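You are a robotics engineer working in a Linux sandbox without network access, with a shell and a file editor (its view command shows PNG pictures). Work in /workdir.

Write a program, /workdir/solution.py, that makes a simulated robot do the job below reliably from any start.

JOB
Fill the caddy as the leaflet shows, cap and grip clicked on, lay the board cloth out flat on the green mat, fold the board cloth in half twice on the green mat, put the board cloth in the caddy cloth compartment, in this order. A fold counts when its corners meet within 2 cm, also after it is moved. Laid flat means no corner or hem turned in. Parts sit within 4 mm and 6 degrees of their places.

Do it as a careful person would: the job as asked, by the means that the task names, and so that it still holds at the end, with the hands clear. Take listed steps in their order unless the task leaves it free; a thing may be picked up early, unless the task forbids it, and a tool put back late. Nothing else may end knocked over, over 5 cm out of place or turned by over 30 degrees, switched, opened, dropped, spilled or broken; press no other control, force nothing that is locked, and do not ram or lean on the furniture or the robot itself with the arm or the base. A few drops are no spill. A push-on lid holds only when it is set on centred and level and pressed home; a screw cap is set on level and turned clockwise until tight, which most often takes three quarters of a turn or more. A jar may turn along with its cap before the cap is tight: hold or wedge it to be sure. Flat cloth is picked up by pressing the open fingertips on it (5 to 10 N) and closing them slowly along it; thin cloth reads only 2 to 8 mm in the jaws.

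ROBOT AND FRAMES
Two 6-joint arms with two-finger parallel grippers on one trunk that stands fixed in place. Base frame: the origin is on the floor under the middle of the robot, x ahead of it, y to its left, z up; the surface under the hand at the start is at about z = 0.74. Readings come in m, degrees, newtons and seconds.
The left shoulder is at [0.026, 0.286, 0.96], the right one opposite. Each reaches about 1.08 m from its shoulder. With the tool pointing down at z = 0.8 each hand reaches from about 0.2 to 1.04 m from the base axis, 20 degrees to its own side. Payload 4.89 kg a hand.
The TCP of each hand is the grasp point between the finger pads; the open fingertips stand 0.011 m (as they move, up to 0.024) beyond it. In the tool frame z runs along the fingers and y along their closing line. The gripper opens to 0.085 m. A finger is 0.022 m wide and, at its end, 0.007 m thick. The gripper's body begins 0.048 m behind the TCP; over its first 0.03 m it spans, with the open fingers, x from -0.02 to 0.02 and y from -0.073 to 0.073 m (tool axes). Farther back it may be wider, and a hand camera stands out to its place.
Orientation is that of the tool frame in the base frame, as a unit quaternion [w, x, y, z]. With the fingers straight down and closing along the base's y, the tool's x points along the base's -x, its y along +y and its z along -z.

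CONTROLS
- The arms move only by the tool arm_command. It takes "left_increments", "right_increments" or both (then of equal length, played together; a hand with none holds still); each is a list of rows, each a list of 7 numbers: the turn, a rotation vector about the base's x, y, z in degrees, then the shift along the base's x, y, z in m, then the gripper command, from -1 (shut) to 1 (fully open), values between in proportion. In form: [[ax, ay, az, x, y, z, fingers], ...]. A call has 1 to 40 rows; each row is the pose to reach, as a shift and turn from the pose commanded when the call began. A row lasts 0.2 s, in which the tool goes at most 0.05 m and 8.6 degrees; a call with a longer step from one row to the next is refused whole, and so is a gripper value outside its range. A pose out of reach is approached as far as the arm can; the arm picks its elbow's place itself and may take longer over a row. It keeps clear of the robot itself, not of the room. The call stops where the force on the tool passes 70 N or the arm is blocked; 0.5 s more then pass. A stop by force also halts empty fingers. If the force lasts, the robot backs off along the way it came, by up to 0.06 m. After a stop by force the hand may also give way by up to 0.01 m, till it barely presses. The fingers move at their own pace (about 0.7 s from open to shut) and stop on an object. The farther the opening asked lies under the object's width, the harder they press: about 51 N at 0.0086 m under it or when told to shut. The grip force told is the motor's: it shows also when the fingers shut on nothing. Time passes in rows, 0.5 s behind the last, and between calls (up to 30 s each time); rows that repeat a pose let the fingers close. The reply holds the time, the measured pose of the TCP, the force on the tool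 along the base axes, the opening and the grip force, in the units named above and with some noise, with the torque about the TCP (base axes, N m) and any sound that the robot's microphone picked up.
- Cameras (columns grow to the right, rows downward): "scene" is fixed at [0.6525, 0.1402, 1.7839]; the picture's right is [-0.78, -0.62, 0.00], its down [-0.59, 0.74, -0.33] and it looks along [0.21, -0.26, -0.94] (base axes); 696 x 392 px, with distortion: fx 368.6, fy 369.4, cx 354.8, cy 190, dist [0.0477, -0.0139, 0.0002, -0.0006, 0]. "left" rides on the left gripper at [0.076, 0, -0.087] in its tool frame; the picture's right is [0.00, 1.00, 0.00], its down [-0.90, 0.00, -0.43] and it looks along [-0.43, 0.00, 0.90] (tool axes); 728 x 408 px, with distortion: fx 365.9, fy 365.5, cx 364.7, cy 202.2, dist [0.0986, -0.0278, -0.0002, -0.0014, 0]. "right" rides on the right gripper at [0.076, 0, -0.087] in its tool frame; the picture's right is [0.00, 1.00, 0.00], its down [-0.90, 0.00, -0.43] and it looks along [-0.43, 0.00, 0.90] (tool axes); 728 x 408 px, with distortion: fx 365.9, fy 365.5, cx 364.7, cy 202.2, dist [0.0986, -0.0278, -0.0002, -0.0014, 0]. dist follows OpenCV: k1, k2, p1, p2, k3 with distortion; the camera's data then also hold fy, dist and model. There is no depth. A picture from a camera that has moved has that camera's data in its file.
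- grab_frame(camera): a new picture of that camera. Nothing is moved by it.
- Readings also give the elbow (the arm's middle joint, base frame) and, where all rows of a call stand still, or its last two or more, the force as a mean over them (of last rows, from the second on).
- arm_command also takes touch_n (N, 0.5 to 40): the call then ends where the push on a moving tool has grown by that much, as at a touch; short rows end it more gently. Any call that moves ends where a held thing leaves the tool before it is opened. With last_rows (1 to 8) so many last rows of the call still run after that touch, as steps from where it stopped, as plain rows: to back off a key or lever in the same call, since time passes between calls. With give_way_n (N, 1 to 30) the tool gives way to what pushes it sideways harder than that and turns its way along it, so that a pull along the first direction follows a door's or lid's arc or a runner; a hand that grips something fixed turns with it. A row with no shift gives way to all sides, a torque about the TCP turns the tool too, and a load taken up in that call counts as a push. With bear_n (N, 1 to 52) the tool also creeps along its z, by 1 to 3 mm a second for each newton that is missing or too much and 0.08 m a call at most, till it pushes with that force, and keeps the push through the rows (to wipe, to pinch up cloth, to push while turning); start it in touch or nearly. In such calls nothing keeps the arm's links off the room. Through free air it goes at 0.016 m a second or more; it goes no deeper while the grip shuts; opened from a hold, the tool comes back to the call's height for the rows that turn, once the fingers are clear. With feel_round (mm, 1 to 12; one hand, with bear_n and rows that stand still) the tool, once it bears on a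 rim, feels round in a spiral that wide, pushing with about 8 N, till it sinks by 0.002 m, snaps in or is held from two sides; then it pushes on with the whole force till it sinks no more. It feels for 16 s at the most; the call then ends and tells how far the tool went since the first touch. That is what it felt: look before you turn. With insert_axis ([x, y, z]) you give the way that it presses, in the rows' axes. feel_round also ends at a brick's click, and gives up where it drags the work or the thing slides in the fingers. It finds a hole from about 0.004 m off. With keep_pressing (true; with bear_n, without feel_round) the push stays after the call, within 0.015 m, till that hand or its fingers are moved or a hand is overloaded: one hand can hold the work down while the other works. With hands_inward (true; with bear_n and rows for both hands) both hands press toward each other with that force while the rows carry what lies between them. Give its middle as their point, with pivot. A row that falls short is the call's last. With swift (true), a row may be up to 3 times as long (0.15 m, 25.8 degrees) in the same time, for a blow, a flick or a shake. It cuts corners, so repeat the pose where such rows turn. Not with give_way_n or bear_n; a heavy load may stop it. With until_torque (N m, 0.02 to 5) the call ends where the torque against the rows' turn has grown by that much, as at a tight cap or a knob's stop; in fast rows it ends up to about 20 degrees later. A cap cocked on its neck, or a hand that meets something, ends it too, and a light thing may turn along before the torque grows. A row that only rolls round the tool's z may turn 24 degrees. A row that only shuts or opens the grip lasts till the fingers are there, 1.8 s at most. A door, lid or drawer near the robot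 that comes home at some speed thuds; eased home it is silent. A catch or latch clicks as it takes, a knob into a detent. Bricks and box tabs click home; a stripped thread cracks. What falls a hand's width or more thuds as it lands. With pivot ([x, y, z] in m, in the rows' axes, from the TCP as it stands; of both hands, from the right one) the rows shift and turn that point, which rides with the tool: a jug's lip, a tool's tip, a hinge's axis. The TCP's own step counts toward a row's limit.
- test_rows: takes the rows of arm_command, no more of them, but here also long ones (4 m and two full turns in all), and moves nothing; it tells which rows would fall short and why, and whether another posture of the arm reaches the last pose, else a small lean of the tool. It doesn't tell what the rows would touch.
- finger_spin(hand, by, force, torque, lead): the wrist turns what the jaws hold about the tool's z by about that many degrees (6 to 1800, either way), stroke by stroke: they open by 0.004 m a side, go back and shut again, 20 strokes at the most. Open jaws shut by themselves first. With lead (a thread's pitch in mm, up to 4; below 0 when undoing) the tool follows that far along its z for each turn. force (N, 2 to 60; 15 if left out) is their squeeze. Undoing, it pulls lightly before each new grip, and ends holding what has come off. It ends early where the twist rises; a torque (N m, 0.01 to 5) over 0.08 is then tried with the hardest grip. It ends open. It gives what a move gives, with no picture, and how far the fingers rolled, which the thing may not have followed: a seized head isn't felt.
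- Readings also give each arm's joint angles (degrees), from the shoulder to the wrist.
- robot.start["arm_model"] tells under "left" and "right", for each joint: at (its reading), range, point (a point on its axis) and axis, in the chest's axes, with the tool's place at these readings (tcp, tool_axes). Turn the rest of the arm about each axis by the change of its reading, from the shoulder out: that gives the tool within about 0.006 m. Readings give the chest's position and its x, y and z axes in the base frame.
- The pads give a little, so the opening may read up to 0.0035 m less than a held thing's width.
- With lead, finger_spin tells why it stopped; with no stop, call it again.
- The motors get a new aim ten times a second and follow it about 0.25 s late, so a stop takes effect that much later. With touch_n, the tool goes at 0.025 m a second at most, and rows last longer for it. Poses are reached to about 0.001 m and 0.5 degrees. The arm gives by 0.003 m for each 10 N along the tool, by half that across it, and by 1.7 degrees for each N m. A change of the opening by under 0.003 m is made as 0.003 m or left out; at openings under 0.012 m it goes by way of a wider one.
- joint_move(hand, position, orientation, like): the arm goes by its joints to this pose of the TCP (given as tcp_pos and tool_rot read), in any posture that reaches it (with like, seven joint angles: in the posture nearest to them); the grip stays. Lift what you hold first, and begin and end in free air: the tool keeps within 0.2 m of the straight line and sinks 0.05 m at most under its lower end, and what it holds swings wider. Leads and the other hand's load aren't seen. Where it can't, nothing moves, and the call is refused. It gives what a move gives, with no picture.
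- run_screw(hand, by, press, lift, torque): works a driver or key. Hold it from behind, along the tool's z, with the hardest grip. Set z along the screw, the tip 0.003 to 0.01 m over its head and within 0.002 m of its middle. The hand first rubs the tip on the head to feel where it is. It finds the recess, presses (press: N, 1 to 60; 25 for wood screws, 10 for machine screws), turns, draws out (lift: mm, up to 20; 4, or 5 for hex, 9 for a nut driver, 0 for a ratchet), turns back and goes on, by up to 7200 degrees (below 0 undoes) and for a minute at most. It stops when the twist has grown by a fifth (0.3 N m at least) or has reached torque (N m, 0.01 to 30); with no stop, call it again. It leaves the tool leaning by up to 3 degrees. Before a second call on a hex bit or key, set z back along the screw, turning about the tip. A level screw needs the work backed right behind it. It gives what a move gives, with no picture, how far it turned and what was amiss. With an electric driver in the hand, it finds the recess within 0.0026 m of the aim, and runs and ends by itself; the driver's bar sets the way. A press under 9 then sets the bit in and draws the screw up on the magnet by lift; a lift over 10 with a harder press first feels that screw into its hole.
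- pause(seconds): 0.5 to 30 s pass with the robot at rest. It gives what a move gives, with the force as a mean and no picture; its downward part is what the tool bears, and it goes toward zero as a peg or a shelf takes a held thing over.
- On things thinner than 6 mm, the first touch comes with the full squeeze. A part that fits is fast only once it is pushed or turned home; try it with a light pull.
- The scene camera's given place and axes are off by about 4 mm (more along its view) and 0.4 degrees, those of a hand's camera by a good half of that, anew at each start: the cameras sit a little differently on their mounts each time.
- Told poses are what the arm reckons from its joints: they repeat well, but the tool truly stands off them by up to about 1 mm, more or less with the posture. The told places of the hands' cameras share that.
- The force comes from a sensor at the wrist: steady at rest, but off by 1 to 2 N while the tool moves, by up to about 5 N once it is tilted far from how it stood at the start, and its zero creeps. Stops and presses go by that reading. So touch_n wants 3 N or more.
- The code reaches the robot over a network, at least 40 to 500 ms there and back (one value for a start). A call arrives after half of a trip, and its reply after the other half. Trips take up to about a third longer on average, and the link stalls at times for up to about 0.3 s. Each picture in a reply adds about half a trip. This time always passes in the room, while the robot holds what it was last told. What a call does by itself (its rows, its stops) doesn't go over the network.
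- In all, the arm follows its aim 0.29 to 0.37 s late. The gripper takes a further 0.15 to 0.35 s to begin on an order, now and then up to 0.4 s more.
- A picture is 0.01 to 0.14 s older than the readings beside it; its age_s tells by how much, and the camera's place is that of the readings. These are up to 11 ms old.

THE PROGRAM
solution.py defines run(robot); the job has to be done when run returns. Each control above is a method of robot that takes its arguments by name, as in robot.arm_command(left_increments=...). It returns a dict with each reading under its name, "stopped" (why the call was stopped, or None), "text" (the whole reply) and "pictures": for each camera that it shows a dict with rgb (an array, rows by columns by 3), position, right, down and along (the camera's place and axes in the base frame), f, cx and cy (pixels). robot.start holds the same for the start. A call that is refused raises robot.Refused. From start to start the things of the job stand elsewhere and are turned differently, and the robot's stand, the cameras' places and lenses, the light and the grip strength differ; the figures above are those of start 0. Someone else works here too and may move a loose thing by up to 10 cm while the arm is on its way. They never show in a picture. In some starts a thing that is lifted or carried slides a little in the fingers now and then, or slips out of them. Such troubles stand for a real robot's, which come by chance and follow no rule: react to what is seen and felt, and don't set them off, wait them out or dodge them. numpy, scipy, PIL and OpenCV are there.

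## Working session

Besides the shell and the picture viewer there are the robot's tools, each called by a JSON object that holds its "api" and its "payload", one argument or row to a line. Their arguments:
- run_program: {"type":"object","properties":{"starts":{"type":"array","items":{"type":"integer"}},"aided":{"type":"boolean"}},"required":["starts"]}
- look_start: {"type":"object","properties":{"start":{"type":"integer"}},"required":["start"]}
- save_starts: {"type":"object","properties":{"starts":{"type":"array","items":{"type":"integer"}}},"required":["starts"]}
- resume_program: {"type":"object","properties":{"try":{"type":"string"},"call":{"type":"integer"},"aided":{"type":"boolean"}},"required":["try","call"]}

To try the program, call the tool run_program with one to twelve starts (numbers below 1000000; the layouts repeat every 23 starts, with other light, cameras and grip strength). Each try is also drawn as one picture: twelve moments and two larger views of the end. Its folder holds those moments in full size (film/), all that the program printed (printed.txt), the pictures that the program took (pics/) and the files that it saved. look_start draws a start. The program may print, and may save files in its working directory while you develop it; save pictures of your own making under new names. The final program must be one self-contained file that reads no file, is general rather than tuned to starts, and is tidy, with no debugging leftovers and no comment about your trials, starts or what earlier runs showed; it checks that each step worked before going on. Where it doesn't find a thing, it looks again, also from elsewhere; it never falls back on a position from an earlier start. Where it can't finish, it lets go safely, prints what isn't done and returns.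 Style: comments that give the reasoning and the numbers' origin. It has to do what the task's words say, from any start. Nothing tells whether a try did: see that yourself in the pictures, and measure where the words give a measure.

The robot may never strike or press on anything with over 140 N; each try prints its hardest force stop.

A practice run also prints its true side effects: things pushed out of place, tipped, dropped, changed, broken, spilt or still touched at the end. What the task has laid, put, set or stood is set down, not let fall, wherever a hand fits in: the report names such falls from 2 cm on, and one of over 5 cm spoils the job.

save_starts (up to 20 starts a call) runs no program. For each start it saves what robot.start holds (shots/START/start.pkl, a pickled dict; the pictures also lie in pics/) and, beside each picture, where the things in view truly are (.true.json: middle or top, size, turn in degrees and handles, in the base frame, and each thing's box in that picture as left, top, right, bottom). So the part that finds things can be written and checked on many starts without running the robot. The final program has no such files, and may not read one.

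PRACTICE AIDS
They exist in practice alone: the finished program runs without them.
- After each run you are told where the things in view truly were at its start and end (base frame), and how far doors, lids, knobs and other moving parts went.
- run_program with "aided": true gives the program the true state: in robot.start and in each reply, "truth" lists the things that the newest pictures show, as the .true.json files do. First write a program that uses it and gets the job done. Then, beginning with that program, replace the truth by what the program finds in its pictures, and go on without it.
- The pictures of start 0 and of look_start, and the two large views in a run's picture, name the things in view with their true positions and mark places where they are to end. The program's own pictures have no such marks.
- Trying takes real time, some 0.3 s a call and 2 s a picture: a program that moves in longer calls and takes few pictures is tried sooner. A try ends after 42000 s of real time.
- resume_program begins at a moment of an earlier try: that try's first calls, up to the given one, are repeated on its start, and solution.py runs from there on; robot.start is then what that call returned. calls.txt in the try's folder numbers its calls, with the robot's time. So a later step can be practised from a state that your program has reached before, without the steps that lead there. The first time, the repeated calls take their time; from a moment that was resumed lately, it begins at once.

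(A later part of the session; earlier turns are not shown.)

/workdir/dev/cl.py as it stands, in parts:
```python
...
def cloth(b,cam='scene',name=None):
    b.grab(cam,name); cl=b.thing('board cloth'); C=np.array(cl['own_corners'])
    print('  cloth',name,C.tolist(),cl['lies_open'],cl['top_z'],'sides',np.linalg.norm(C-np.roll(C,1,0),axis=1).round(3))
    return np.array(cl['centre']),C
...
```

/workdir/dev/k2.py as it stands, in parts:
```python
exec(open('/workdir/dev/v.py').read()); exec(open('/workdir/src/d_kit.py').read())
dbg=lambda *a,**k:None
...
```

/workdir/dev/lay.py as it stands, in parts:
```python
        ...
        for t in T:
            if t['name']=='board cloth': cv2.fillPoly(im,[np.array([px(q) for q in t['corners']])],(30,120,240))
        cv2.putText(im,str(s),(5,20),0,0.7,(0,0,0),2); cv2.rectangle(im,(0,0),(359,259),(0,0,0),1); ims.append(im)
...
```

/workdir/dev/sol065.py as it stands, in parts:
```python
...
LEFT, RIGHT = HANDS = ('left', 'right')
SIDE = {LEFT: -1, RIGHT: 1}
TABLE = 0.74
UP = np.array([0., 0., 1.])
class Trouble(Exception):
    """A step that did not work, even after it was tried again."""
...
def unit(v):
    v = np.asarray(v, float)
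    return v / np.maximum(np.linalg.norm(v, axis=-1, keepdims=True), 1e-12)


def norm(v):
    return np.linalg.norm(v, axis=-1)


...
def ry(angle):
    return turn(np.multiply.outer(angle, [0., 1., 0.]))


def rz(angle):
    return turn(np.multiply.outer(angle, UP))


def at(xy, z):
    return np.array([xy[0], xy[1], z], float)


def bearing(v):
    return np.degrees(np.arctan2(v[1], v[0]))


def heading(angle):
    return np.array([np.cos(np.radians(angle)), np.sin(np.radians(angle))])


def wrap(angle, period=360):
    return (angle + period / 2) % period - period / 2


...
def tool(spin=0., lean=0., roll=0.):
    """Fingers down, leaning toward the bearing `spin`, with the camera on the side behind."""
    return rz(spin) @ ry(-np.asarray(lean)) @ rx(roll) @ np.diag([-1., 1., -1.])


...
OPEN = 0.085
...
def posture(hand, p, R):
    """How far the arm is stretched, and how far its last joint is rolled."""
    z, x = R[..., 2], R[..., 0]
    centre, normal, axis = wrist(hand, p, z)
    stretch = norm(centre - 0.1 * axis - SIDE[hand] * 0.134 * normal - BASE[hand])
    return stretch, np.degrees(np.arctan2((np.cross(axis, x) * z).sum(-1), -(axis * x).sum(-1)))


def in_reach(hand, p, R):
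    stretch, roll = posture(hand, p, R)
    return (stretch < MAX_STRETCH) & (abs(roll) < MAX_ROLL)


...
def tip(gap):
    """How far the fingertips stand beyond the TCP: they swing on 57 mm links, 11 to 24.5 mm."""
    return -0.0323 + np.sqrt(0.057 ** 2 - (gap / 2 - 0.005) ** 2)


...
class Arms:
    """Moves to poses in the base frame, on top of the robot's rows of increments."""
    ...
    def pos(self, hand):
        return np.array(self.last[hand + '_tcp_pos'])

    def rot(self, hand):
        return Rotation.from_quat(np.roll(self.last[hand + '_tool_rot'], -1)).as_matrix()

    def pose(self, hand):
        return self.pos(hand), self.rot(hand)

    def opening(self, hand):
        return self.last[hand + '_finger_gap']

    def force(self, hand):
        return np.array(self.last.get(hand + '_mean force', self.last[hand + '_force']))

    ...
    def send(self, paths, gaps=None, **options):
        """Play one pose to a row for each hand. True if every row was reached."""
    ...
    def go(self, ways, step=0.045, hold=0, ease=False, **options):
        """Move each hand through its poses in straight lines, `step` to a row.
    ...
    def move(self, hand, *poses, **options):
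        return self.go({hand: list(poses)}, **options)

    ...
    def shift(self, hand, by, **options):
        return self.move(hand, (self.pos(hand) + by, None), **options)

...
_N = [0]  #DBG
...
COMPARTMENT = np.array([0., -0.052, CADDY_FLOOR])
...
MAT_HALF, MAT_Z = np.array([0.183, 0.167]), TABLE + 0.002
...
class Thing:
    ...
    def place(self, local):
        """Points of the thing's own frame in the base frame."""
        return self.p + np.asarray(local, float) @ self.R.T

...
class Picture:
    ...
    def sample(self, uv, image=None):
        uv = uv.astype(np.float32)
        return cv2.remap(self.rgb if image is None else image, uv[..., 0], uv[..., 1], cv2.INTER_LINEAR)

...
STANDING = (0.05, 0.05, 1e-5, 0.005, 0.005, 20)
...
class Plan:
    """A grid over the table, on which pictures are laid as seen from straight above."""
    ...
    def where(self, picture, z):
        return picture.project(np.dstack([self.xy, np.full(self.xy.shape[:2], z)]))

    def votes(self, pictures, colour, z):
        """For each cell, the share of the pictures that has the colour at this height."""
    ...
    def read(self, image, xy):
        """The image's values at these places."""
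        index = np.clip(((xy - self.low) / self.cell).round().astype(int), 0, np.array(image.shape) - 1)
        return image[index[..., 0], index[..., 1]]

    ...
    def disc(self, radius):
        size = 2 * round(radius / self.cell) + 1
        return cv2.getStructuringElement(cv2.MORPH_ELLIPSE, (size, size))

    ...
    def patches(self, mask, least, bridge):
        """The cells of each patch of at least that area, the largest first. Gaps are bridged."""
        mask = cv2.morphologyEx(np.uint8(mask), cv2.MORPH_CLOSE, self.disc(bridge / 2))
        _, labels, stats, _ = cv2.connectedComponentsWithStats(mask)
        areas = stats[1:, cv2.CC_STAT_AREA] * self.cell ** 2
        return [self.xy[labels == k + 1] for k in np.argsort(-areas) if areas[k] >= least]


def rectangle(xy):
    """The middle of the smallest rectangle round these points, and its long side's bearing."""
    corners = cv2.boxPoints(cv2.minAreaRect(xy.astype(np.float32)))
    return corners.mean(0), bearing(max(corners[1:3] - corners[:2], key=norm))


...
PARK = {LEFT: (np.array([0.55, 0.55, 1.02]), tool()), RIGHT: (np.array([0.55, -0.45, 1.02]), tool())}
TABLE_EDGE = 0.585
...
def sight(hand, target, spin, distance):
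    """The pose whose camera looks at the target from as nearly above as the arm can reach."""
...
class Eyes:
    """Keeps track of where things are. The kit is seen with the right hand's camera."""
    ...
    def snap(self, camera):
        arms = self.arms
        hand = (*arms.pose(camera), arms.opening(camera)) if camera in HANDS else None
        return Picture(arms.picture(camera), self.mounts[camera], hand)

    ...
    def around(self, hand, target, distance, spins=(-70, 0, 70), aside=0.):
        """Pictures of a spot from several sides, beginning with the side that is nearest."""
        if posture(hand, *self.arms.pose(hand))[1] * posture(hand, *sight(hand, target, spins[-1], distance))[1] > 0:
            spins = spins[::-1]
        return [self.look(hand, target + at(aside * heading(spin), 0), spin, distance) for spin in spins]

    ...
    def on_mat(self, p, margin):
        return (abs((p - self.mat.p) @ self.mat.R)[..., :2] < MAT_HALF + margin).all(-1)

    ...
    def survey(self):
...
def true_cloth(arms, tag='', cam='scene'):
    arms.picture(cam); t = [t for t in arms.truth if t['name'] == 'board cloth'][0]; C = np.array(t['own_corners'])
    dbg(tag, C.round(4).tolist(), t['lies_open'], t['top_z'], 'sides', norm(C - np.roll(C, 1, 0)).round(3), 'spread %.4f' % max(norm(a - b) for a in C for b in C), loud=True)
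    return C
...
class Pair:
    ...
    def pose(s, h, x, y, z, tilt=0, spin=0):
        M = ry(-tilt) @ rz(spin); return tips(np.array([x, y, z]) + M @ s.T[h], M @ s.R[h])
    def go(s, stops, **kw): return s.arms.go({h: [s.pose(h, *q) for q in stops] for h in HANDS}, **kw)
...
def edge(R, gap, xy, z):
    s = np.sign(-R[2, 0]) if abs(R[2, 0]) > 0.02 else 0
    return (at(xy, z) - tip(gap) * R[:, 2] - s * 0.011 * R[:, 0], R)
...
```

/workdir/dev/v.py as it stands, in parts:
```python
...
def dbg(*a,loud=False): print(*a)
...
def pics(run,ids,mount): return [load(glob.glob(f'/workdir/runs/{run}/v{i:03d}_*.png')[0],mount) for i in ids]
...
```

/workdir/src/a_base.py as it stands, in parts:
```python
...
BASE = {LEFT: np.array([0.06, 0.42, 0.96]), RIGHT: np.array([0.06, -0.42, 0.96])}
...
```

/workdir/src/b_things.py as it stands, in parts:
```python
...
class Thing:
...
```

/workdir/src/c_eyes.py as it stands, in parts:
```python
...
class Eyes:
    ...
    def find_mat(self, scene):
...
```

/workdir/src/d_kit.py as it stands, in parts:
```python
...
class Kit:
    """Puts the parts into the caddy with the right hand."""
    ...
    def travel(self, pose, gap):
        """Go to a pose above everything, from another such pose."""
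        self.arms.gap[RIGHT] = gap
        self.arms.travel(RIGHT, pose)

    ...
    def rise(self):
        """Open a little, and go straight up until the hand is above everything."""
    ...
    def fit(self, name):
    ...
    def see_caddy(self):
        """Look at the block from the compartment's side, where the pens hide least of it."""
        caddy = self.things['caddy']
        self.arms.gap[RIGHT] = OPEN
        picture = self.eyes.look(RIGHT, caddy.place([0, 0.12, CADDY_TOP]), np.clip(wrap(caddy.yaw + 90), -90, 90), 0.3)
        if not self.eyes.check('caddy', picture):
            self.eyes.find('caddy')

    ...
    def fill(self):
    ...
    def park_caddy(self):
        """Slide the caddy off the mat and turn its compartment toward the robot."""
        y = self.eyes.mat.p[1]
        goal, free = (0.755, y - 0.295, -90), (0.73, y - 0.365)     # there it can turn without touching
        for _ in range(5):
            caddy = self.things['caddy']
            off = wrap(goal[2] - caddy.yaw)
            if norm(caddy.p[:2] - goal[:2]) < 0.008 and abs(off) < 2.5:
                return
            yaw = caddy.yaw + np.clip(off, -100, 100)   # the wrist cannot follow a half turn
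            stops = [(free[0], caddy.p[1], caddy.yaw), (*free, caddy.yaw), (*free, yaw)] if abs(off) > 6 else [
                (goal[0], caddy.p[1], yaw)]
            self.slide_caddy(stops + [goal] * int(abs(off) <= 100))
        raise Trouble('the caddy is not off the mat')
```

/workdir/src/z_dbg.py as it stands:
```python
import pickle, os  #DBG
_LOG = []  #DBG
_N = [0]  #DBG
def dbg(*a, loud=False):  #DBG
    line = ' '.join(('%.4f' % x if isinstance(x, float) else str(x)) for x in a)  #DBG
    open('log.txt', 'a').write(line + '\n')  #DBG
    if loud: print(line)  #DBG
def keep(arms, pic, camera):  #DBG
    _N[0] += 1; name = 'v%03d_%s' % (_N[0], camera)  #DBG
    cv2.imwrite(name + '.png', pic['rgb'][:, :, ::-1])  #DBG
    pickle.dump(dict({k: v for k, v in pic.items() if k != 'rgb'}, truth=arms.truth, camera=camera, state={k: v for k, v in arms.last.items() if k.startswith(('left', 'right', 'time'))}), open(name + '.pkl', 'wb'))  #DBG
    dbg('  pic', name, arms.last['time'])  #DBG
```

View /workdir/dev/a.png

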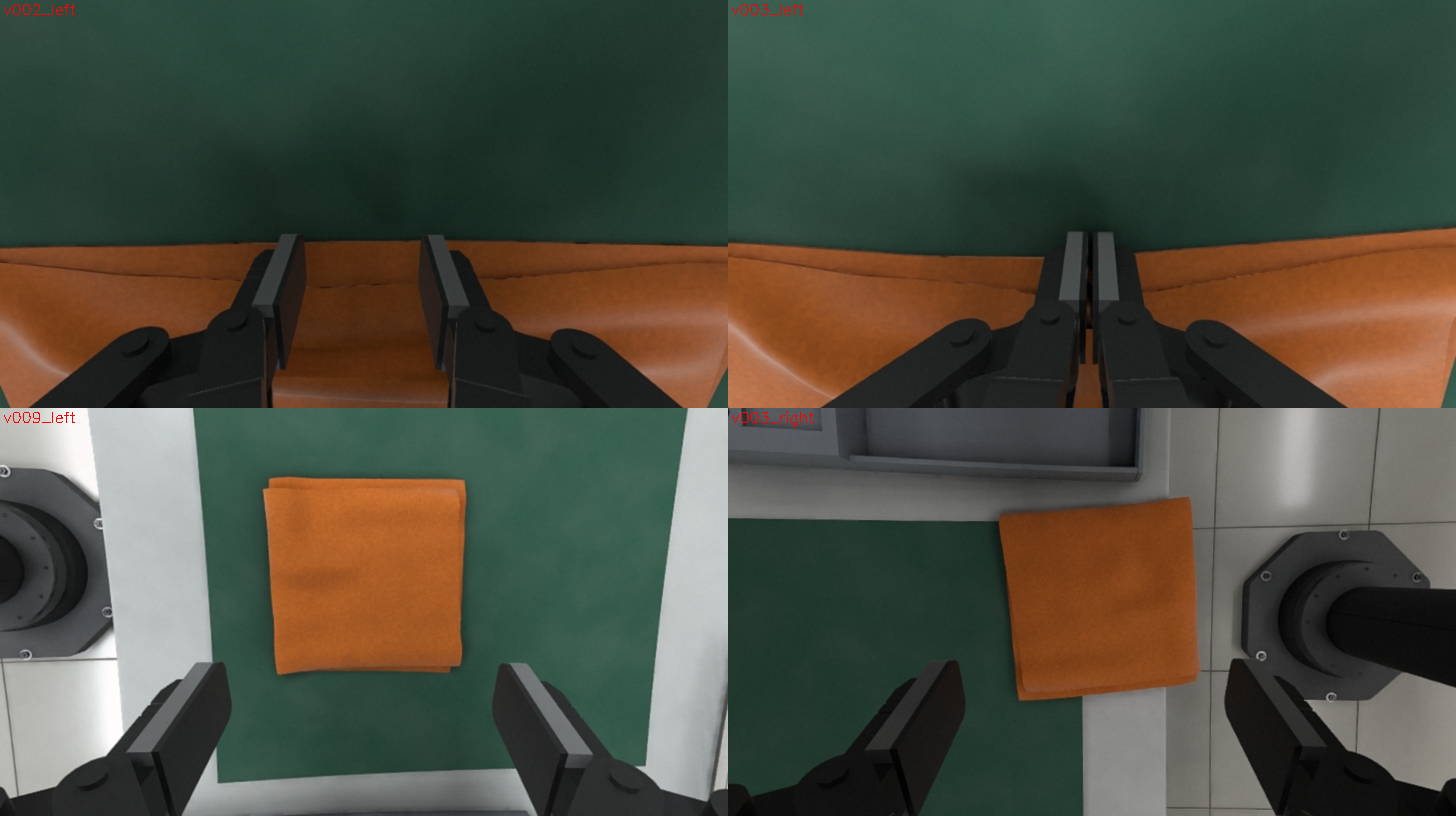

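```bash
cd /workdir && cat > src/e_shape.py <<'E'
# ---------------------------------------------------------------- seeing the cloth

CLOTH = 0.297   # its side, measured when it lies flat
NEAR_RIGHT, NEAR_LEFT, FAR_LEFT, FAR_RIGHT = range(4)


class Outline:
    """The cloth's border as seen from above: anticlockwise, with a point to a millimetre."""

    def __init__(self, plan, mask):
        found = cv2.findContours(np.uint8(mask), cv2.RETR_EXTERNAL, cv2.CHAIN_APPROX_NONE)[0]
        cells = max(found, key=cv2.contourArea)[:, 0]
        self.area = cv2.contourArea(cells) * plan.cell ** 2
        xy = plan.xy[cells[:, 1], cells[:, 0]]
        xy = (np.roll(xy, 1, 0) + xy + np.roll(xy, -1, 0)) / 3
        length = np.cumsum(norm(xy - np.roll(xy, 1, 0)))
        self.xy = np.stack([np.interp(np.arange(0, length[-1], 0.001), length, xy[:, k], period=length[-1])
                            for k in (0, 1)], 1)
        self.middle = (self.xy.min(0) + self.xy.max(0)) / 2
        self.quad = self.four_sides()

    def corners(self):
        """Where the border turns sharply outward: the place, the angle, and the way into the cloth."""
        behind, ahead = (unit(np.roll(self.xy, k, 0) - self.xy) for k in (22, -22))
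        angle = (bearing(behind.T) - bearing(ahead.T)) % 360
        sharpest = np.min([np.roll(angle, k) for k in range(-15, 16)], 0)
        return [(self.xy[k], angle[k], unit(behind[k] + ahead[k]))
                for k in np.flatnonzero((angle < 150) & (angle == sharpest))]

    def four_sides(self):
        """Where straight lines along its four sides meet, whether or not the cloth gets there."""
        middle, along = rectangle(self.xy)
        R = rz(wrap(along, 90))[:2, :2]
        local = (self.xy - middle) @ R
        share = local / abs(local).max(0)
        lines = []
        for axis, way in ((1, -1), (0, -1), (1, 1), (0, 1)):
            side = local[(way * share[:, axis] > 0) & (abs(share[:, 1 - axis]) < 0.8)]
            slope, offset = np.polyfit(side[:, 1 - axis], side[:, axis], 1)
            lines.append(([1, -slope] if axis == 0 else [-slope, 1], offset))
        return middle + np.array([np.linalg.solve([a[0], b[0]], [a[1], b[1]])
                                  for a, b in zip(lines, lines[1:] + lines[:1])]) @ R.T

    @property
    def sides(self):
        """The lengths of the near, left, far and right side."""
        return norm(np.roll(self.quad, -1, 0) - self.quad)

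    @property
    def missing(self):
        """How far the cloth falls short of each of those four corners."""
        return norm(self.quad[:, None] - self.xy).min(1)

    def inside(self, corner, by):
        """The point that lies so far from both sides at that corner."""
        return self.quad[corner] + by * unit(self.quad[[corner - 1, corner - 3]] - self.quad[corner]).sum(0)

    def crossing(self, start, way):
        """Where a line from a point on the cloth leaves it."""
        off = self.xy - start
        ahead = off @ way
        return start + way * ahead[(ahead > 0) & (norm(off - ahead[:, None] * way) < 0.012)].mean()
E
cat > src/f_cloth.py <<'E'
# ---------------------------------------------------------------- spreading, folding, stowing

DOWN = [0, 0, -1]
HOVER = TABLE + 0.16


def tips(xyz, R, gap=0.):
    """The pose that has the middle between the fingertips at this point."""
    return np.array(xyz, float) - tip(gap) * R[:, 2], R


class Pair:
    """Both hands as one body: for each, its fingertips' place from their middle and its orientation."""

    def __init__(self, hands):
        self.hands = hands

    @classmethod
    def abreast(cls, width, spin, lean):
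        return cls({hand: (np.array([0, -SIDE[hand] * width / 2, 0]), tool(SIDE[hand] * spin, lean))
                    for hand in HANDS})

    def poses(self, x, y, z, tilt=0., spin=0.):
        """The hands' poses, with the fingers tilted forward by at least that, and more for reach."""
        for more in range(0, 40, 2):
            swing = ry(-tilt - more) @ rz(spin)
            poses = {hand: tips([x, y, z] + swing @ place, swing @ R) for hand, (place, R) in self.hands.items()}
            if all(in_reach(hand, *pose) for hand, pose in poses.items()):
                break
        if more: dbg('   more tilt', x, y, z, tilt, more)  #DBG
        return poses

    def ways(self, stops):
        poses = [self.poses(*stop) for stop in stops]
        return {hand: [pose[hand] for pose in poses] for hand in HANDS}


class Spoilt(Exception):
    """The cloth is not as it should be, and has to be spread out anew."""


class Cloth:
    def __init__(self, arms, eyes, kit):
        self.arms, self.eyes, self.kit = arms, eyes, kit
        self.y = eyes.mat.p[1]
        self.seen = None    # its latest outline

    # ---- looking

    def calibrate(self):
        """Three views of the mat's edges tell how the left camera sits on its mount."""
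        self.arms.travel(RIGHT, PARK[RIGHT])
        pictures = self.eyes.around(LEFT, self.eyes.mat.p, 0.42, (90, 0, -90))
        self.eyes.mat = fit(self.eyes.mat, pictures, STANDING, reaches=(12, 8, 5, 3, 2.5), calibrate=True)
        self.y = self.eyes.mat.p[1]
        dbg('mat', self.eyes.mat.p, self.eyes.mat.yaw, self.eyes.mat.match, self.eyes.mounts[LEFT])  #DBG

    def whereabouts(self):
        self.arms.go(PARK, hold=1)
        plan = Plan([TABLE_EDGE - 0.05, self.y - 0.7], [1.15, self.y + 0.7], 0.004)
        for patch in plan.patches(plan.votes([self.eyes.snap('scene')], 'orange', MAT_Z) > 0.5, 0.004, 0.01):
            return patch.mean(0)
        raise Trouble('the cloth is nowhere to be seen')

    def look(self, target, distance=0.44, hand=LEFT, z=MAT_Z + 0.001):
        """Get the cloth's whole outline; the other hand keeps out of the way."""
        arms, eyes = self.arms, self.eyes
        arms.gap.update({LEFT: OPEN, RIGHT: OPEN})
        for _ in range(4):
            arms.go({**PARK, hand: sight(hand, at(target, TABLE), SIDE[hand] * 90, distance)}, hold=1)
            picture, plan = eyes.snap(hand), Plan(np.subtract(target[:2], 0.3), np.add(target[:2], 0.3), 0.001)
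            mask = plan.votes([picture], 'orange', z) > 0.5
            mask = cv2.morphologyEx(np.uint8(mask), cv2.MORPH_CLOSE, plan.disc(0.002))
            if mask.sum() * plan.cell ** 2 < 0.004:
                target = self.whereabouts()
                continue
            self.seen = Outline(plan, mask)
            self.audit(picture, plan, z)  #DBG
            shown = cv2.erode(picture.sample(plan.where(picture, z), picture.free), plan.disc(0.003), borderValue=0)
            if plan.read(shown, self.seen.xy).all():
                return self.seen
            target, distance = self.seen.middle, distance + 0.04
        raise Trouble('the cloth cannot be seen as a whole')

    def truth(self, tag, camera=None):  #DBG
        if camera and self.arms.robot.start.get('truth'): self.arms.picture(camera)  #DBG
        for t in self.arms.truth or ():  #DBG
            if t['name'] == 'board cloth':  #DBG
                C = np.array(t['own_corners']); self.C = C; d = sorted(norm(a - b) for i, a in enumerate(C) for b in C[:i])  #DBG
                dbg('TRUE', tag, '%.0f' % self.arms.last['time'], C.round(3).tolist(), 'open', t['lies_open'], 'top', t['top_z'], 'pairs', (np.array(d) * 1000).round().astype(int).tolist())  #DBG
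                return d  #DBG

    def audit(self, picture, plan, z):  #DBG
        o = self.seen; self.C = np.zeros((0, 3)); self.truth('look')  #DBG
        dbg('  seen area %.4f' % o.area, 'quad', o.quad.round(3).tolist(), 'sides', (o.sides * 1000).round().astype(int), 'missing', (o.missing * 1000).round().astype(int))  #DBG
        im = np.clip(picture.sample(plan.where(picture, z))[::-1, ::-1, ::-1] * 190, 0, 255).astype(np.uint8).copy()  #DBG
        px = lambda q: (int(len(im[0]) - 1 - (q[1] - plan.low[1]) / plan.cell), int(len(im) - 1 - (q[0] - plan.low[0]) / plan.cell))  #DBG
        for k, q in enumerate(self.C): cv2.circle(im, px(q), 2, (255, 0, 0), -1)  #DBG
        for q, angle, into in o.corners(): cv2.putText(im, '%d' % angle, px(q - 0.018 * into + [-0.004, 0.01]), 0, 0.45, (0, 0, 0), 1)  #DBG
        cv2.imwrite('t%03d.png' % _N[0], im)  #DBG

    # ---- the hands' moves

    def fingertips(self, hand):
        return self.arms.pos(hand) + tip(0) * self.arms.rot(hand)[:, 2]

    def touch(self, spots, gap, over=0.016):
        """Set the fingertips down on these spots: for each hand a place and an orientation."""
        arms = self.arms
        arms.gap.update({hand: gap for hand in spots})
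        if not arms.go({hand: [tips(at(xy, z), R, gap) for z in (HOVER, MAT_Z + over)]
                        for hand, (xy, R) in spots.items()}, hold=1):
            raise Spoilt
        for hand, (xy, R) in spots.items():
            arms.move(hand, tips(at(xy, TABLE - 0.005), R, gap), touch_n=4)

    def holding(self, hands):
        """The jaws read 0 when they are empty, and 0.002 on a single ridge of cloth."""
        return all(self.arms.opening(hand) > 0.001 for hand in hands)

    def pinch(self, hands):
        """Close slowly while pressing on the cloth, which rises in a ridge between the fingers."""
        self.arms.grip({hand: 0 for hand in hands}, rows=5, hold=2, bear_n=8, insert_axis=DOWN)
        dbg('  pinched', [(h, self.fingertips(h).round(4).tolist(), self.arms.opening(h)) for h in hands])  #DBG
        if not self.holding(hands):
            raise Spoilt

    def carry(self, ways, **options):
        if not self.arms.go(ways, **options) or not self.holding(ways):
            dbg('LOST', [self.arms.opening(h) for h in ways], self.arms.last['stopped'], loud=True)  #DBG
            raise Spoilt

    def let_go(self, gap, back):
        """Open, draw the fingers out of the cloth that way, and rise."""
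        arms = self.arms
        arms.grip({hand: gap for hand in back}, rows=2)
        arms.go({hand: [(arms.pos(hand) + back[hand], None), (arms.pos(hand) + back[hand] + 0.1 * UP, None)]
                 for hand in back}, step=0.025)

    def along_fingers(self):
        return {hand: -0.04 * self.arms.rot(hand)[:, 2] for hand in HANDS}

    def upright_grip(self, hand, places, spins, leans, gap):
        """The first of these orientations, by cost, in which the hand gets to all the places."""
        options = [(abs(spin - spins[0]) + 0.7 * abs(lean - leans[0]), tool(spin, lean))
                   for spin in spins for lean in leans]
        for cost, R in sorted(options, key=lambda option: option[0]):
            if all(in_reach(hand, *tips(at(xy, z), R, gap)) for xy in places for z in (TABLE, HOVER)):
                return R
        return None

    # ---- spreading

    def corner_grip(self, hand, corner):
        """The ridge runs from the corner into the cloth; 0.03 in, both fingers are on it."""
        xy, _, into = corner
        R = self.upright_grip(hand, [xy + 0.03 * into], bearing(into) + np.array([0, 15, -15, 30, -30, 45, -45]),
                              (5, 0, 10, -10, 15, 20, 25), 0.045)
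        return None if R is None else (xy + 0.03 * into, R)

    def far_corners(self):
        """The corners that stand out most to the far left and the far right, and look like the cloth's own."""
        corners = self.seen.corners()

        def worth(hand, corner):
            return corner[0] @ heading(-SIDE[hand] * 55) - 0.001 * max(abs(corner[1] - 85) - 15, 0)

        pairs = [(left, right) for left in corners for right in corners
                 if norm(left[0] + 0.03 * left[2] - right[0] - 0.03 * right[2]) > 0.1]
        if not pairs:
            return None
        return dict(zip(HANDS, max(pairs, key=lambda pair: worth(LEFT, pair[0]) + worth(RIGHT, pair[1]))))

    def fetch(self, corner, goal):
        """Pull the cloth by one corner to where both hands reach it."""
        hand = LEFT if corner[0][1] > self.y - 0.1 else RIGHT
        grip = self.corner_grip(hand, corner)
        if grip is None:
            raise Trouble('the cloth is out of reach')
        dbg('fetch', hand, grip[0], goal)  #DBG
        self.touch({hand: grip}, 0.045, over=0.06)
        self.pinch([hand])
        R = tool(np.clip(wrap(bearing(grip[0] - goal)), -120, 120))
        self.carry({hand: [tips(at(grip[0], TABLE + 0.06), grip[1]), tips(at(goal, TABLE + 0.04), R),
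                           tips(at(goal, MAT_Z + 0.008), R)]}, step=0.025)
        self.let_go(0.05, {hand: 0.02 * UP})

    def stretch(self):
        """Draw the hands apart until the held edge is taut; returns a width that is just slack."""
        arms = self.arms

        def pull():
            return (arms.force(RIGHT)[1] - arms.force(LEFT)[1]) / 2

        slack = pull()
        for _ in range(30):
            width = self.fingertips(LEFT)[1] - self.fingertips(RIGHT)[1]
            if pull() - slack > 4 or width > CLOTH:
                break
            self.carry({hand: (arms.pos(hand) - [0, SIDE[hand] * 0.004, 0], None) for hand in HANDS}, hold=2)
        dbg('  stretched', width, pull() - slack, [arms.opening(h) for h in HANDS])  #DBG
        return width - 0.006

    def hang_and_lay(self):
        """Lift the cloth by two corners, stretch it, and lay it toward the robot.

        Dragged on, it unrolls what is tucked under at its far end. The held corners are let go
        beyond the table's edge, where they fall open.
        """
        arms, y = self.arms, self.y
        corners = self.far_corners()
        dbg('corners', corners)  #DBG
        if corners is None:
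            raise Trouble('the cloth shows no corners')
        grips = {hand: self.corner_grip(hand, corner) for hand, corner in corners.items()}
        for hand in (RIGHT, LEFT):
            if grips[hand] is None or norm(grips[LEFT][0] - grips[RIGHT][0]) < 0.14:
                return self.fetch(corners[hand], np.array([0.82, y - SIDE[hand] * 0.05]))
        self.touch(grips, 0.045, over=0.06)
        self.pinch(HANDS)
        width = min(norm(self.fingertips(LEFT) - self.fingertips(RIGHT)), 0.2)
        hanging = Pair.abreast(width, 60, 10).poses(0.8, y, 1.08, 15)
        self.carry({hand: [(arms.pos(hand) + 0.06 * UP, None), hanging[hand]] for hand in HANDS}, step=0.03, hold=3)
        width = self.stretch()
        self.truth('hanging', 'scene')  #DBG
        pair = Pair.abreast(width, 60, 10)
        self.carry(pair.ways([(0.96, y, 1.06, 45)]), step=0.03, hold=3, ease=True)
        # Held by less than a whole side, it may be a bundle, which must not hang over the edge.
        end = (TABLE_EDGE - 0.04, y, 0.75, 45) if width > 0.22 else (0.68, y, 0.765, 30)
        self.carry(pair.ways([(0.95, y, 1.0, 45), (0.82, y, 0.86, 45), (0.7, y, 0.8, 45), end]), step=0.025, hold=1)
        self.let_go(0.04, self.along_fingers())

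    def draw_onto_mat(self):
        """Press on the two far corners with the shut fingertips, and draw them to their places."""
        arms, seen = self.arms, self.seen
        spots, ends = {}, {}
        for hand, corner in ((LEFT, FAR_LEFT), (RIGHT, FAR_RIGHT)):
            xy = seen.inside(corner, 0.022)
            # The near hem ends 0.016 inside the mat, and the middle line within easy reach.
            ends[hand] = np.array([0.965 - 0.022, self.y - SIDE[hand] * (seen.sides[2] / 2 - 0.021)])
            spots[hand] = xy, self.upright_grip(hand, [xy, ends[hand]], [SIDE[hand] * 30], range(0, 41, 3), 0)
            if spots[hand][1] is None:
                raise Spoilt
        self.touch(spots, 0)
        arms.go({hand: (arms.pos(hand) + at(ends[hand] - spots[hand][0], 0), None) for hand in HANDS},
                step=0.008, hold=2, bear_n=6, insert_axis=DOWN)
        arms.go({hand: (arms.pos(hand) + [-0.02, 0, 0.12], None) for hand in HANDS})

    def spread(self):
        self.look(self.whereabouts(), 0.36)
        for _ in range(12):
            seen = self.seen
            whole, sharp = abs(seen.sides - CLOTH) < 0.008, seen.missing < 0.007
            if whole.all() and sharp.all() and self.eyes.on_mat(np.c_[seen.quad, np.full(4, MAT_Z)], -0.003).all():
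                return
            if whole[2] and sharp[2:].all() and seen.quad[2:, 0].max() < 0.93 and seen.area > 0.045:
                self.draw_onto_mat()
                self.look([0.82, self.y])
            else:
                try:
                    self.hang_and_lay()
                except Spoilt:
                    self.drop()
                self.look([0.72, self.y])
        raise Trouble('the cloth does not lie flat')

    def drop(self):
        """Set down whatever the hands still hold, and let go."""
        arms = self.arms
        held = [hand for hand in HANDS if 0.001 < arms.opening(hand) < 0.012 and self.fingertips(hand)[2] > 0.78]
        if held:
            poses = Pair.abreast(0.16, 60, 10)
            arms.go({hand: way for hand, way in poses.ways([(0.85, self.y, 1.0, 20), (0.72, self.y, 0.77, 20)]).items()}, step=0.025)
        self.let_go(0.05, {hand: 0.01 * UP for hand in HANDS})

    # ---- folding

    def fold_once(self):
        """Lift it by both ends of its middle line, so that it hangs double, and lay it down."""
        arms, quad, y = self.arms, self.seen.quad, self.y
        ends = {LEFT: quad[[NEAR_LEFT, FAR_LEFT]].mean(0), RIGHT: quad[[NEAR_RIGHT, FAR_RIGHT]].mean(0)}
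        across = unit(ends[LEFT] - ends[RIGHT])
        spots = {hand: ends[hand] + SIDE[hand] * 0.02 * across for hand in HANDS}
        lean = next(lean for lean in range(10, 40, 2) if in_reach(RIGHT, *tips(at(spots[RIGHT], HOVER), tool(90, lean), 0.04)))
        dbg('fold 1', spots, lean)  #DBG
        self.touch({hand: (spots[hand], tool(bearing(SIDE[hand] * across), lean)) for hand in HANDS}, 0.04)
        self.pinch(HANDS)
        pair = Pair.abreast(norm(self.fingertips(LEFT) - self.fingertips(RIGHT)), 90, lean)
        self.carry(pair.ways([(quad[:, 0].mean() + 0.02, y, 0.85), (0.87, y, 0.9)]), step=0.02, hold=2)
        self.carry(pair.ways([(0.87, y, 0.885, 10), (0.8, y, 0.825, 20), (0.73, y, 0.77, 40), (0.7, y, 0.753, 45)]),
                   step=0.02, hold=1)
        self.let_go(0.025, self.along_fingers())
        self.look([0.77, y], 0.4)
        dbg('FOLD1', np.round(self.truth('fold1') or [], 3)[:2], loud=True)  #DBG

    def fold_again(self):
        """Lift it by both ends of its short middle line, turn it, and lay it down.

        Fingers that press on two layers pinch only the upper one. So at the hems the upper layer
        is first pushed back, and the lower one pinched, which then carries both.
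        """
        arms, quad = self.arms, self.seen.quad
        middle = quad.mean(0)
        out = unit(quad[2:].mean(0) - quad[:2].mean(0))
        crease, hem = self.seen.crossing(middle, -out), self.seen.crossing(middle, out)
        R = {LEFT: tool(bearing(-out), -3), RIGHT: tool(bearing(out), 25)}
        # A finger is 0.022 wide: its inner edge is 0.011 from its middle.
        self.touch({LEFT: (hem - 0.003 * out, R[LEFT])}, 0.04)
        arms.shift(LEFT, at(-0.02 * out, 0), step=0.003, hold=1, bear_n=5, insert_axis=DOWN)
        arms.move(LEFT, (arms.pos(LEFT) + 0.012 * UP, None), tips(at(hem + 0.003 * out, MAT_Z + 0.013), R[LEFT], 0.04), hold=1)
        self.truth('back', LEFT)  #DBG
        arms.move(LEFT, tips(at(hem + 0.003 * out, TABLE - 0.005), R[LEFT], 0.04), touch_n=4)
        self.pinch([LEFT])
        arms.gap[RIGHT] = 0.036
        arms.travel(RIGHT, tips(at(crease - 0.05 * out - [0, 0.1], HOVER), R[RIGHT]))
        self.touch({RIGHT: (crease + 0.014 * out, R[RIGHT])}, 0.036, over=0.02)
        self.pinch([RIGHT])
        self.truth('pinched', LEFT)  #DBG
        ends = {hand: self.fingertips(hand) for hand in HANDS}
        middle, back = (ends[LEFT] + ends[RIGHT]) / 2, rz(-bearing(out))
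        pair = Pair({hand: (back @ (ends[hand] - middle), back @ arms.rot(hand)) for hand in HANDS})
        y = self.things_y()
        self.carry(pair.ways([(*middle[:2], 0.9, 0, bearing(out))]), step=0.02, hold=2)
        self.carry(pair.ways([(*(middle[:2] + t * ([0.88, y] - middle[:2])), 0.9, 15 * t, 90 * t)
                              for t in np.linspace(0, 1, 7)[1:]]), hold=2)
        self.truth('turned', 'scene')  #DBG
        self.carry(pair.ways([(x, y, z, tilt, 90) for x, z, tilt in [
            (0.9, 0.875, 20), (0.885, 0.865, 20), (0.84, 0.856, 20), (0.79, 0.82, 30), (0.745, 0.777, 40),
            (0.715, 0.76, 45)]]), step=0.015, hold=1)
        self.let_go(0.025, {hand: 0.04 * unit([-1, 0, 1]) for hand in HANDS})
        self.look([0.77, y], 0.28, z=MAT_Z + 0.003)
        dbg('FOLD2', np.round(self.truth('fold2') or [], 3)[-1:], loud=True)  #DBG

    def things_y(self):
        return np.clip(self.eyes.things['caddy'].p[1] + 0.33, self.y - 0.07, self.y + 0.07)

    # ---- stowing

    def pull_to_edge(self):
        """Pull the folded cloth by the corner where both creases meet: all layers come along there."""
        arms, quad = self.arms, self.seen.quad
        along = unit(quad[NEAR_LEFT] - quad[NEAR_RIGHT])
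        out = np.array([along[1], -along[0]])
        R = rz(bearing(out)) @ ry(-5) @ tool(90)
        # The far finger stands 0.028 inside the spine, and stays there while the near one scoops it up.
        self.touch({RIGHT: (quad[NEAR_RIGHT] + 0.018 * along + 0.008 * out, R)}, 0.04, over=0.02)
        shares = np.minimum(np.arange(1, 10) / 7, 1)
        arms.send({RIGHT: [(arms.pos(RIGHT) + at(0.022 * share * out, 0), R) for share in shares]},
                  {RIGHT: 0.04 * (1 - shares)}, bear_n=8, insert_axis=DOWN)
        dbg('  scooped', arms.opening(RIGHT))  #DBG
        p, by = arms.pos(RIGHT), TABLE_EDGE - 0.035 - quad[NEAR_RIGHT, 0]
        self.carry({RIGHT: [(p + 0.004 * UP, R), (p + [by, 0.8 * by, 0.002], R)]}, step=0.012, hold=1)
        shares = np.minimum(np.arange(1, 8) / 5, 1)
        arms.send({RIGHT: [(arms.pos(RIGHT) - at(0.015 * share * out, 0), R) for share in shares]}, {RIGHT: 0.04 * shares})
        arms.shift(RIGHT, 0.1 * UP)
        self.look(self.seen.middle + [by, 0.8 * by], 0.3, RIGHT, z=TABLE + 0.003)
        dbg('EDGE', np.round(self.truth('edge') or [], 3)[-1:], self.seen.quad[:2].round(3).tolist(), loud=True)  #DBG

    def stow(self):
        """Take the overhanging spine by its faces with both hands, and lay the cloth into the compartment."""
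        arms, spine = self.arms, self.seen.quad[:2].mean(0)
        self.kit.see_caddy()
        x, y = self.eyes.things['caddy'].place(COMPARTMENT)[:2]
        wall = x + 0.099
        pair = Pair.abreast(0.118, 90, 11)
        arms.gap.update({LEFT: 0.05, RIGHT: 0.05})
        arms.go(Pair.abreast(0.22, 90, 11).ways([(0.56, spine[1], 0.95, 40)]))
        at_edge = TABLE_EDGE - 0.005
        arms.go(pair.ways([(0.53, spine[1], 0.8, 65), (0.53, spine[1], 0.745, 65), (at_edge, spine[1], 0.743, 65)]), step=0.025, hold=1)
        arms.grip({LEFT: 0, RIGHT: 0}, rows=5, hold=2)
        dbg('  faces', [(arms.opening(h), arms.force(h)) for h in HANDS])  #DBG
        self.carry(pair.ways([(0.59, spine[1], 0.78, 55), (0.63, spine[1], 0.85, 30), (0.68, spine[1], 0.92, 20)]), step=0.02, hold=2)
        self.carry(pair.ways([(wall - 0.05, y, 0.92, 25)]), step=0.03, hold=2, ease=True)
        self.truth('over', 'scene')  #DBG
        self.carry(pair.ways([(wall - 0.04, y, 0.887, 28), (wall + 0.002, y, 0.887, 30)]), step=0.012, hold=1)
        self.carry(pair.ways([(wall - back, y, z, tilt) for back, z, tilt in [
            (0.002, 0.868, 30), (0.035, 0.85, 28), (0.08, 0.82, 28), (0.13, 0.778, 30), (0.155, 0.76, 35)]]), step=0.015, hold=1)
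        self.let_go(0.018, {hand: np.array([-0.018, 0, 0.034]) for hand in HANDS})
        self.look([x, y], 0.3, RIGHT, z=TABLE + 0.008)
        dbg('STOWED', np.round(self.truth('stowed') or [], 3)[-1:], '%.0f' % arms.last['time'], loud=True)  #DBG

    def put_away(self):
        self.calibrate()
        for _ in range(2):
            try:
                self.spread()
                dbg('FLAT %.0f' % self.arms.last['time'], loud=True)  #DBG
                self.fold_once()
                self.fold_again()
                self.pull_to_edge()
                self.stow()
                return
            except Spoilt:
                dbg('SPOILT', loud=True)  #DBG
                self.drop()
        raise Trouble('the cloth is not folded and stowed')
E
cat > src/t_all.py <<'E'
def run(robot):
    arms = Arms(robot); eyes = Eyes(arms); kit = Kit(arms, eyes)
    try:
        eyes.survey(); kit.fill(); kit.park_caddy()
        dbg('KIT %.0f' % arms.last['time'], loud=True)
        pickle.dump(dict(things=[(k, t.name, t.p, t.R, [(c.name, c.p, c.R, c.sunk) for c in t.contents]) for k, t in eyes.things.items()], mounts=eyes.mounts, mat=eyes.mat.p, fixed=eyes.fixed), open('eyes.pkl', 'wb'))
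        Cloth(arms, eyes, kit).put_away()
        print('DONE')
    except Trouble as e:
        print('TROUBLE', e)
    arms.go(PARK)
E
python3 - <<'E'
import re
s=open('/workdir/src/d_kit.py').read()
s=s.replace("goal, free = (0.755, y - 0.295, -90), (0.73, y - 0.365)     # there it can turn without touching",
"# Any farther right than -0.3, the left hand would not reach into the compartment.\n        goal, free = (0.755, max(y - 0.4, -0.3), -90), (0.73, y - 0.365)     # there it can turn without touching")
open('/workdir/src/d_kit.py','w').write(s)
E
cat > dev/chk_heap.py <<'E'
exec(open('/workdir/dev/v.py').read())
for f in ('d_kit','e_shape','f_cloth'): exec(open(f'/workdir/src/{f}.py').read())
from lay import truth
ims=[]
for s in (1,2,3,5,6,8,9,11,13,16,21):
    P=pics(f'042_start{s}',[14],np.zeros(6))[0]; t=[t for t in P.data['truth'] if t['name']=='board cloth'][0]; C=np.array(t['own_corners']); c=np.array(t['centre'][:2])
    plan=Plan(c-0.2,c+0.2,0.001); m=plan.votes([P],'orange',0.743)>0.5; m=cv2.morphologyEx(np.uint8(m),cv2.MORPH_CLOSE,plan.disc(0.002))
    cl=Cloth.__new__(Cloth); cl.seen=Outline(plan,m); cl.y=0.1
    k=cl.far_corners(); out=[]
    for h in HANDS:
        g=cl.corner_grip(h,k[h]); j=norm(C[:,:2]-k[h][0]).argmin()
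        out.append((int(j),round(float(norm(C[j,:2]-k[h][0])),3),round(k[h][1]),round(bearing(k[h][2])), None if g is None else (round(bearing(g[1][:,1])-90),round(np.degrees(np.arccos(-g[1][2,2]))))))
    print(s,out,len(cl.seen.corners()),round(float(norm(k[LEFT][0]+0.03*k[LEFT][2]-k[RIGHT][0]-0.03*k[RIGHT][2])),3))
E
cd dev && python3 chk_heap.py
```

```text
1 [(2, 0.002, 90, -75, (-75, 5)), (1, 0.038, 132, 127, None)] 10 0.109
2 [(2, 0.002, 90, -81, (-81, 5)), (3, 0.003, 105, 57, None)] 5 0.119
3 [(2, 0.004, 91, -97, (-67, 20)), (3, 0.002, 107, 39, None)] 5 0.135
5 [(2, 0.002, 94, -71, (-71, 5)), (3, 0.005, 92, 57, (57, 25))] 5 0.133
6 [(2, 0.01, 94, -46, (-46, 5)), (3, 0.001, 65, 119, None)] 6 0.155
8 [(2, 0.003, 90, -73, (-73, 5)), (3, 0.002, 106, 64, None)] 5 0.129
9 [(2, 0.003, 88, -69, (-69, 5)), (3, 0.007, 109, 80, None)] 5 0.165
11 [(2, 0.005, 65, -54, (-54, 5)), (3, 0.002, 103, 63, None)] 5 0.121
13 [(2, 0.005, 58, -36, (-36, 5)), (3, 0.005, 107, 76, None)] 8 0.114
16 [(2, 0.003, 92, -86, (-71, 10)), (3, 0.001, 110, 51, None)] 5 0.148
21 [(2, 0.003, 86, -55, (-55, 5)), (3, 0.004, 51, 95, None)] 8 0.156
```

```bash
cd /workdir && python3 - <<'E'
s=open('src/f_cloth.py').read()
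a=s.index("    def fetch(self, corner, goal):"); b=s.index("    def stretch(self):")
s=s[:a]+'''    def fetch(self, hand, corners):
        """The other hand pulls this hand's corner toward it, until it is in reach and stands free."""
        other = LEFT if hand == RIGHT else RIGHT
        grip = self.corner_grip(other, corners[hand])
        if grip is None:
            raise Trouble('the cloth is out of reach')
        goal, way = grip[0], heading(-SIDE[hand] * 110)
        while norm(goal - BASE[hand][:2]) > 0.94 or norm(goal - corners[other][0]) < 0.24:
            goal = np.maximum(goal + 0.01 * way, [TABLE_EDGE + 0.1, -1])
        dbg('fetch', hand, grip[0], goal)  #DBG
        self.touch({other: grip}, 0.045, over=0.06)
        self.pinch([other])
        R = tool(bearing(-way), 5)
        self.carry({other: [tips(at(grip[0], TABLE + 0.04), grip[1]), tips(at(goal, TABLE + 0.03), R),
                            tips(at(goal, MAT_Z + 0.006), R)]}, step=0.025)
        self.let_go(0.05, {other: 0.02 * UP})

'''+s[b:]
s=s.replace("                return self.fetch(corners[hand], np.array([0.82, y - SIDE[hand] * 0.05]))","                return self.fetch(hand, corners)")
s=s.replace("""                    self.drop()
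                self.look([0.72, self.y])""","""                    self.drop()
                self.look([0.76, self.y + 0.1 * (self.seen.middle[1] > self.y + 0.1)])""")
open('src/f_cloth.py','w').write(s)
E
cat > src/t_cloth.py <<'E'
def run(robot):
    arms = Arms(robot); eyes = Eyes(arms); kit = Kit(arms, eyes)
    try:
        arms.go(PARK, hold=1); eyes.find_mat(eyes.snap('scene'))
        t = [t for t in arms.truth if t['name'] == 'kit caddy'][0]
        eyes.things['caddy'] = Thing('caddy', at(t['centre'], TABLE + 0.001), rz(t['yaw']))
        kit.park_caddy()
        Cloth(arms, eyes, kit).put_away()
        print('DONE')
    except Trouble as e:
        print('TROUBLE', e)
    arms.go(PARK)
E
cat > dev/b.sh <<'E'
#!/bin/bash
/workdir/dev/build.sh a_base.py z_dbg.py b_things.py c_see.py c_eyes.py d_kit.py e_shape.py f_cloth.py "$@"
E
chmod +x dev/b.sh; dev/b.sh t_cloth.py
```

```text
1891 ../solution.py
```

{"api": "run_program", "payload": {
  "starts": [9,2],
  "aided": true
}}

```text
start 9: the program crashed; ended at 147 s after 57 calls; force stops 0; side effects: none; picture: runs/068_start9/film.png
truly, at the start (base frame, m): kit caddy middle [0.881, -0.304, 0.758], turned -89.0 degrees; kit pen middle [0.945, -0.528, 0.812], turned -90.0 degrees; kit pen middle [0.945, -0.436, 0.812], turned -90.0 degrees; kit pen middle [0.945, -0.574, 0.812], turned -90.0 degrees; kit pen middle [0.945, -0.482, 0.812], turned -90.0 degrees; cleaner bottle middle [0.956, -0.623, 0.798], turned 35.0 degrees; eraser pad middle [0.653, -0.49, 0.751], turned -156.0 degrees; spray cap middle [1.027, -0.49, 0.755], turned 69.0 degrees; eraser grip middle [0.789, -0.506, 0.751], turned -138.0 degrees; board cloth middle [0.882, 0.263, 0.758], its own corners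 [[0.772, 0.229, 0.742], [0.879, 0.228, 0.741], [0.927, 0.386, 0.745], [0.921, 0.161, 0.743]], 30% lying open; green mat top [0.835, 0.008, 0.742], turned -90.0 degrees; caddy cloth compartment top [0.829, -0.305, 0.744], turned -89.0 degrees
truly, at the end (base frame, m): kit caddy middle [0.757, -0.3, 0.758], turned -90.0 degrees; kit pen middle [0.945, -0.528, 0.812], turned -90.0 degrees; kit pen middle [0.945, -0.436, 0.812], turned -90.0 degrees; kit pen middle [0.945, -0.574, 0.812], turned -90.0 degrees; kit pen middle [0.945, -0.482, 0.812], turned -90.0 degrees; cleaner bottle middle [0.956, -0.623, 0.798], turned 35.0 degrees; eraser pad middle [0.653, -0.49, 0.751], turned -156.0 degrees; spray cap middle [1.027, -0.49, 0.755], turned 69.0 degrees; eraser grip middle [0.789, -0.506, 0.751], turned -138.0 degrees; board cloth middle [0.867, 0.184, 0.754], its own corners [[0.755, 0.222, 0.741], [0.87, 0.23, 0.741], [1.047, 0.217, 0.741], [0.87, 0.008, 0.745]], 52% lying open; green mat top [0.835, 0.008, 0.742], turned -90.0 degrees; caddy cloth compartment top [0.705, -0.299, 0.744], turned -90.0 degrees
Traceback (most recent call last):
  File "solution.py", line 1885, in run
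    Cloth(arms, eyes, kit).put_away()
    ~~~~~~~~~~~~~~~~~~~~~~~~~~~~~~~^^
  File "solution.py", line 1865, in put_away
    self.spread()
    ~~~~~~~~~~~^^
  File "solution.py", line 1740, in spread
    self.hang_and_lay()
    ~~~~~~~~~~~~~~~~~^^
  File "solution.py", line 1696, in hang_and_lay
    if grips[hand] is None or norm(grips[LEFT][0] - grips[RIGHT][0]) < 0.14:
                                   ~~~~~~~~~~~^^^
TypeError: 'NoneType' object is not subscriptable

start 2: the program ran to its end; ended at 462 s after 156 calls; force stops 0; side effects: care cloth on the floor; picture: runs/068_start2/film.png
truly, at the start (base frame, m): kit caddy middle [0.76, -0.118, 0.759], turned -177.0 degrees; kit pen middle [0.945, -0.428, 0.812], turned -90.0 degrees; kit pen middle [0.945, -0.336, 0.812], turned -90.0 degrees; kit pen middle [0.945, -0.474, 0.812], turned -90.0 degrees; kit pen middle [0.945, -0.382, 0.812], turned -90.0 degrees; cleaner bottle middle [0.968, -0.253, 0.798], turned -42.0 degrees; eraser pad middle [0.825, -0.399, 0.751], turned -119.0 degrees; spray cap middle [1.024, -0.455, 0.755], turned 141.0 degrees; eraser grip middle [0.737, -0.581, 0.751], turned 166.0 degrees; board cloth middle [0.87, 0.356, 0.76], its own corners [[0.759, 0.319, 0.741], [0.872, 0.333, 0.741], [0.947, 0.454, 0.741], [0.874, 0.292, 0.742]], 23% lying open; green mat top [0.835, 0.108, 0.742], turned -90.0 degrees; caddy cloth compartment top [0.758, -0.066, 0.746], turned -177.0 degrees
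truly, at the end (base frame, m): kit caddy middle [0.755, -0.289, 0.758], turned -90.0 degrees; kit pen middle [0.945, -0.428, 0.812], turned -90.0 degrees; kit pen middle [0.945, -0.336, 0.812], turned -90.0 degrees; kit pen middle [0.945, -0.474, 0.812], turned -90.0 degrees; kit pen middle [0.945, -0.382, 0.812], turned -90.0 degrees; cleaner bottle middle [0.968, -0.253, 0.798], turned -42.0 degrees; eraser pad middle [0.826, -0.46, 0.751], turned -130.0 degrees; spray cap middle [1.024, -0.455, 0.755], turned 141.0 degrees; eraser grip middle [0.737, -0.581, 0.751], turned 166.0 degrees; board cloth middle [0.565, 0.171, 0.006], its own corners [[0.749, 0.193, 0.003], [0.594, 0.222, 0.023], [0.497, 0.13, 0.014], [0.582, 0.012, 0.011]], 62% lying open; green mat top [0.835, 0.108, 0.742], turned -90.0 degrees; caddy cloth compartment top [0.703, -0.289, 0.744], turned -90.0 degrees
LOST [0.0024, 0.0] stopped in row 3 (right hand): the held thing left the tool; the commanded pose is now the measured one
TROUBLE the cloth shows no corners
```

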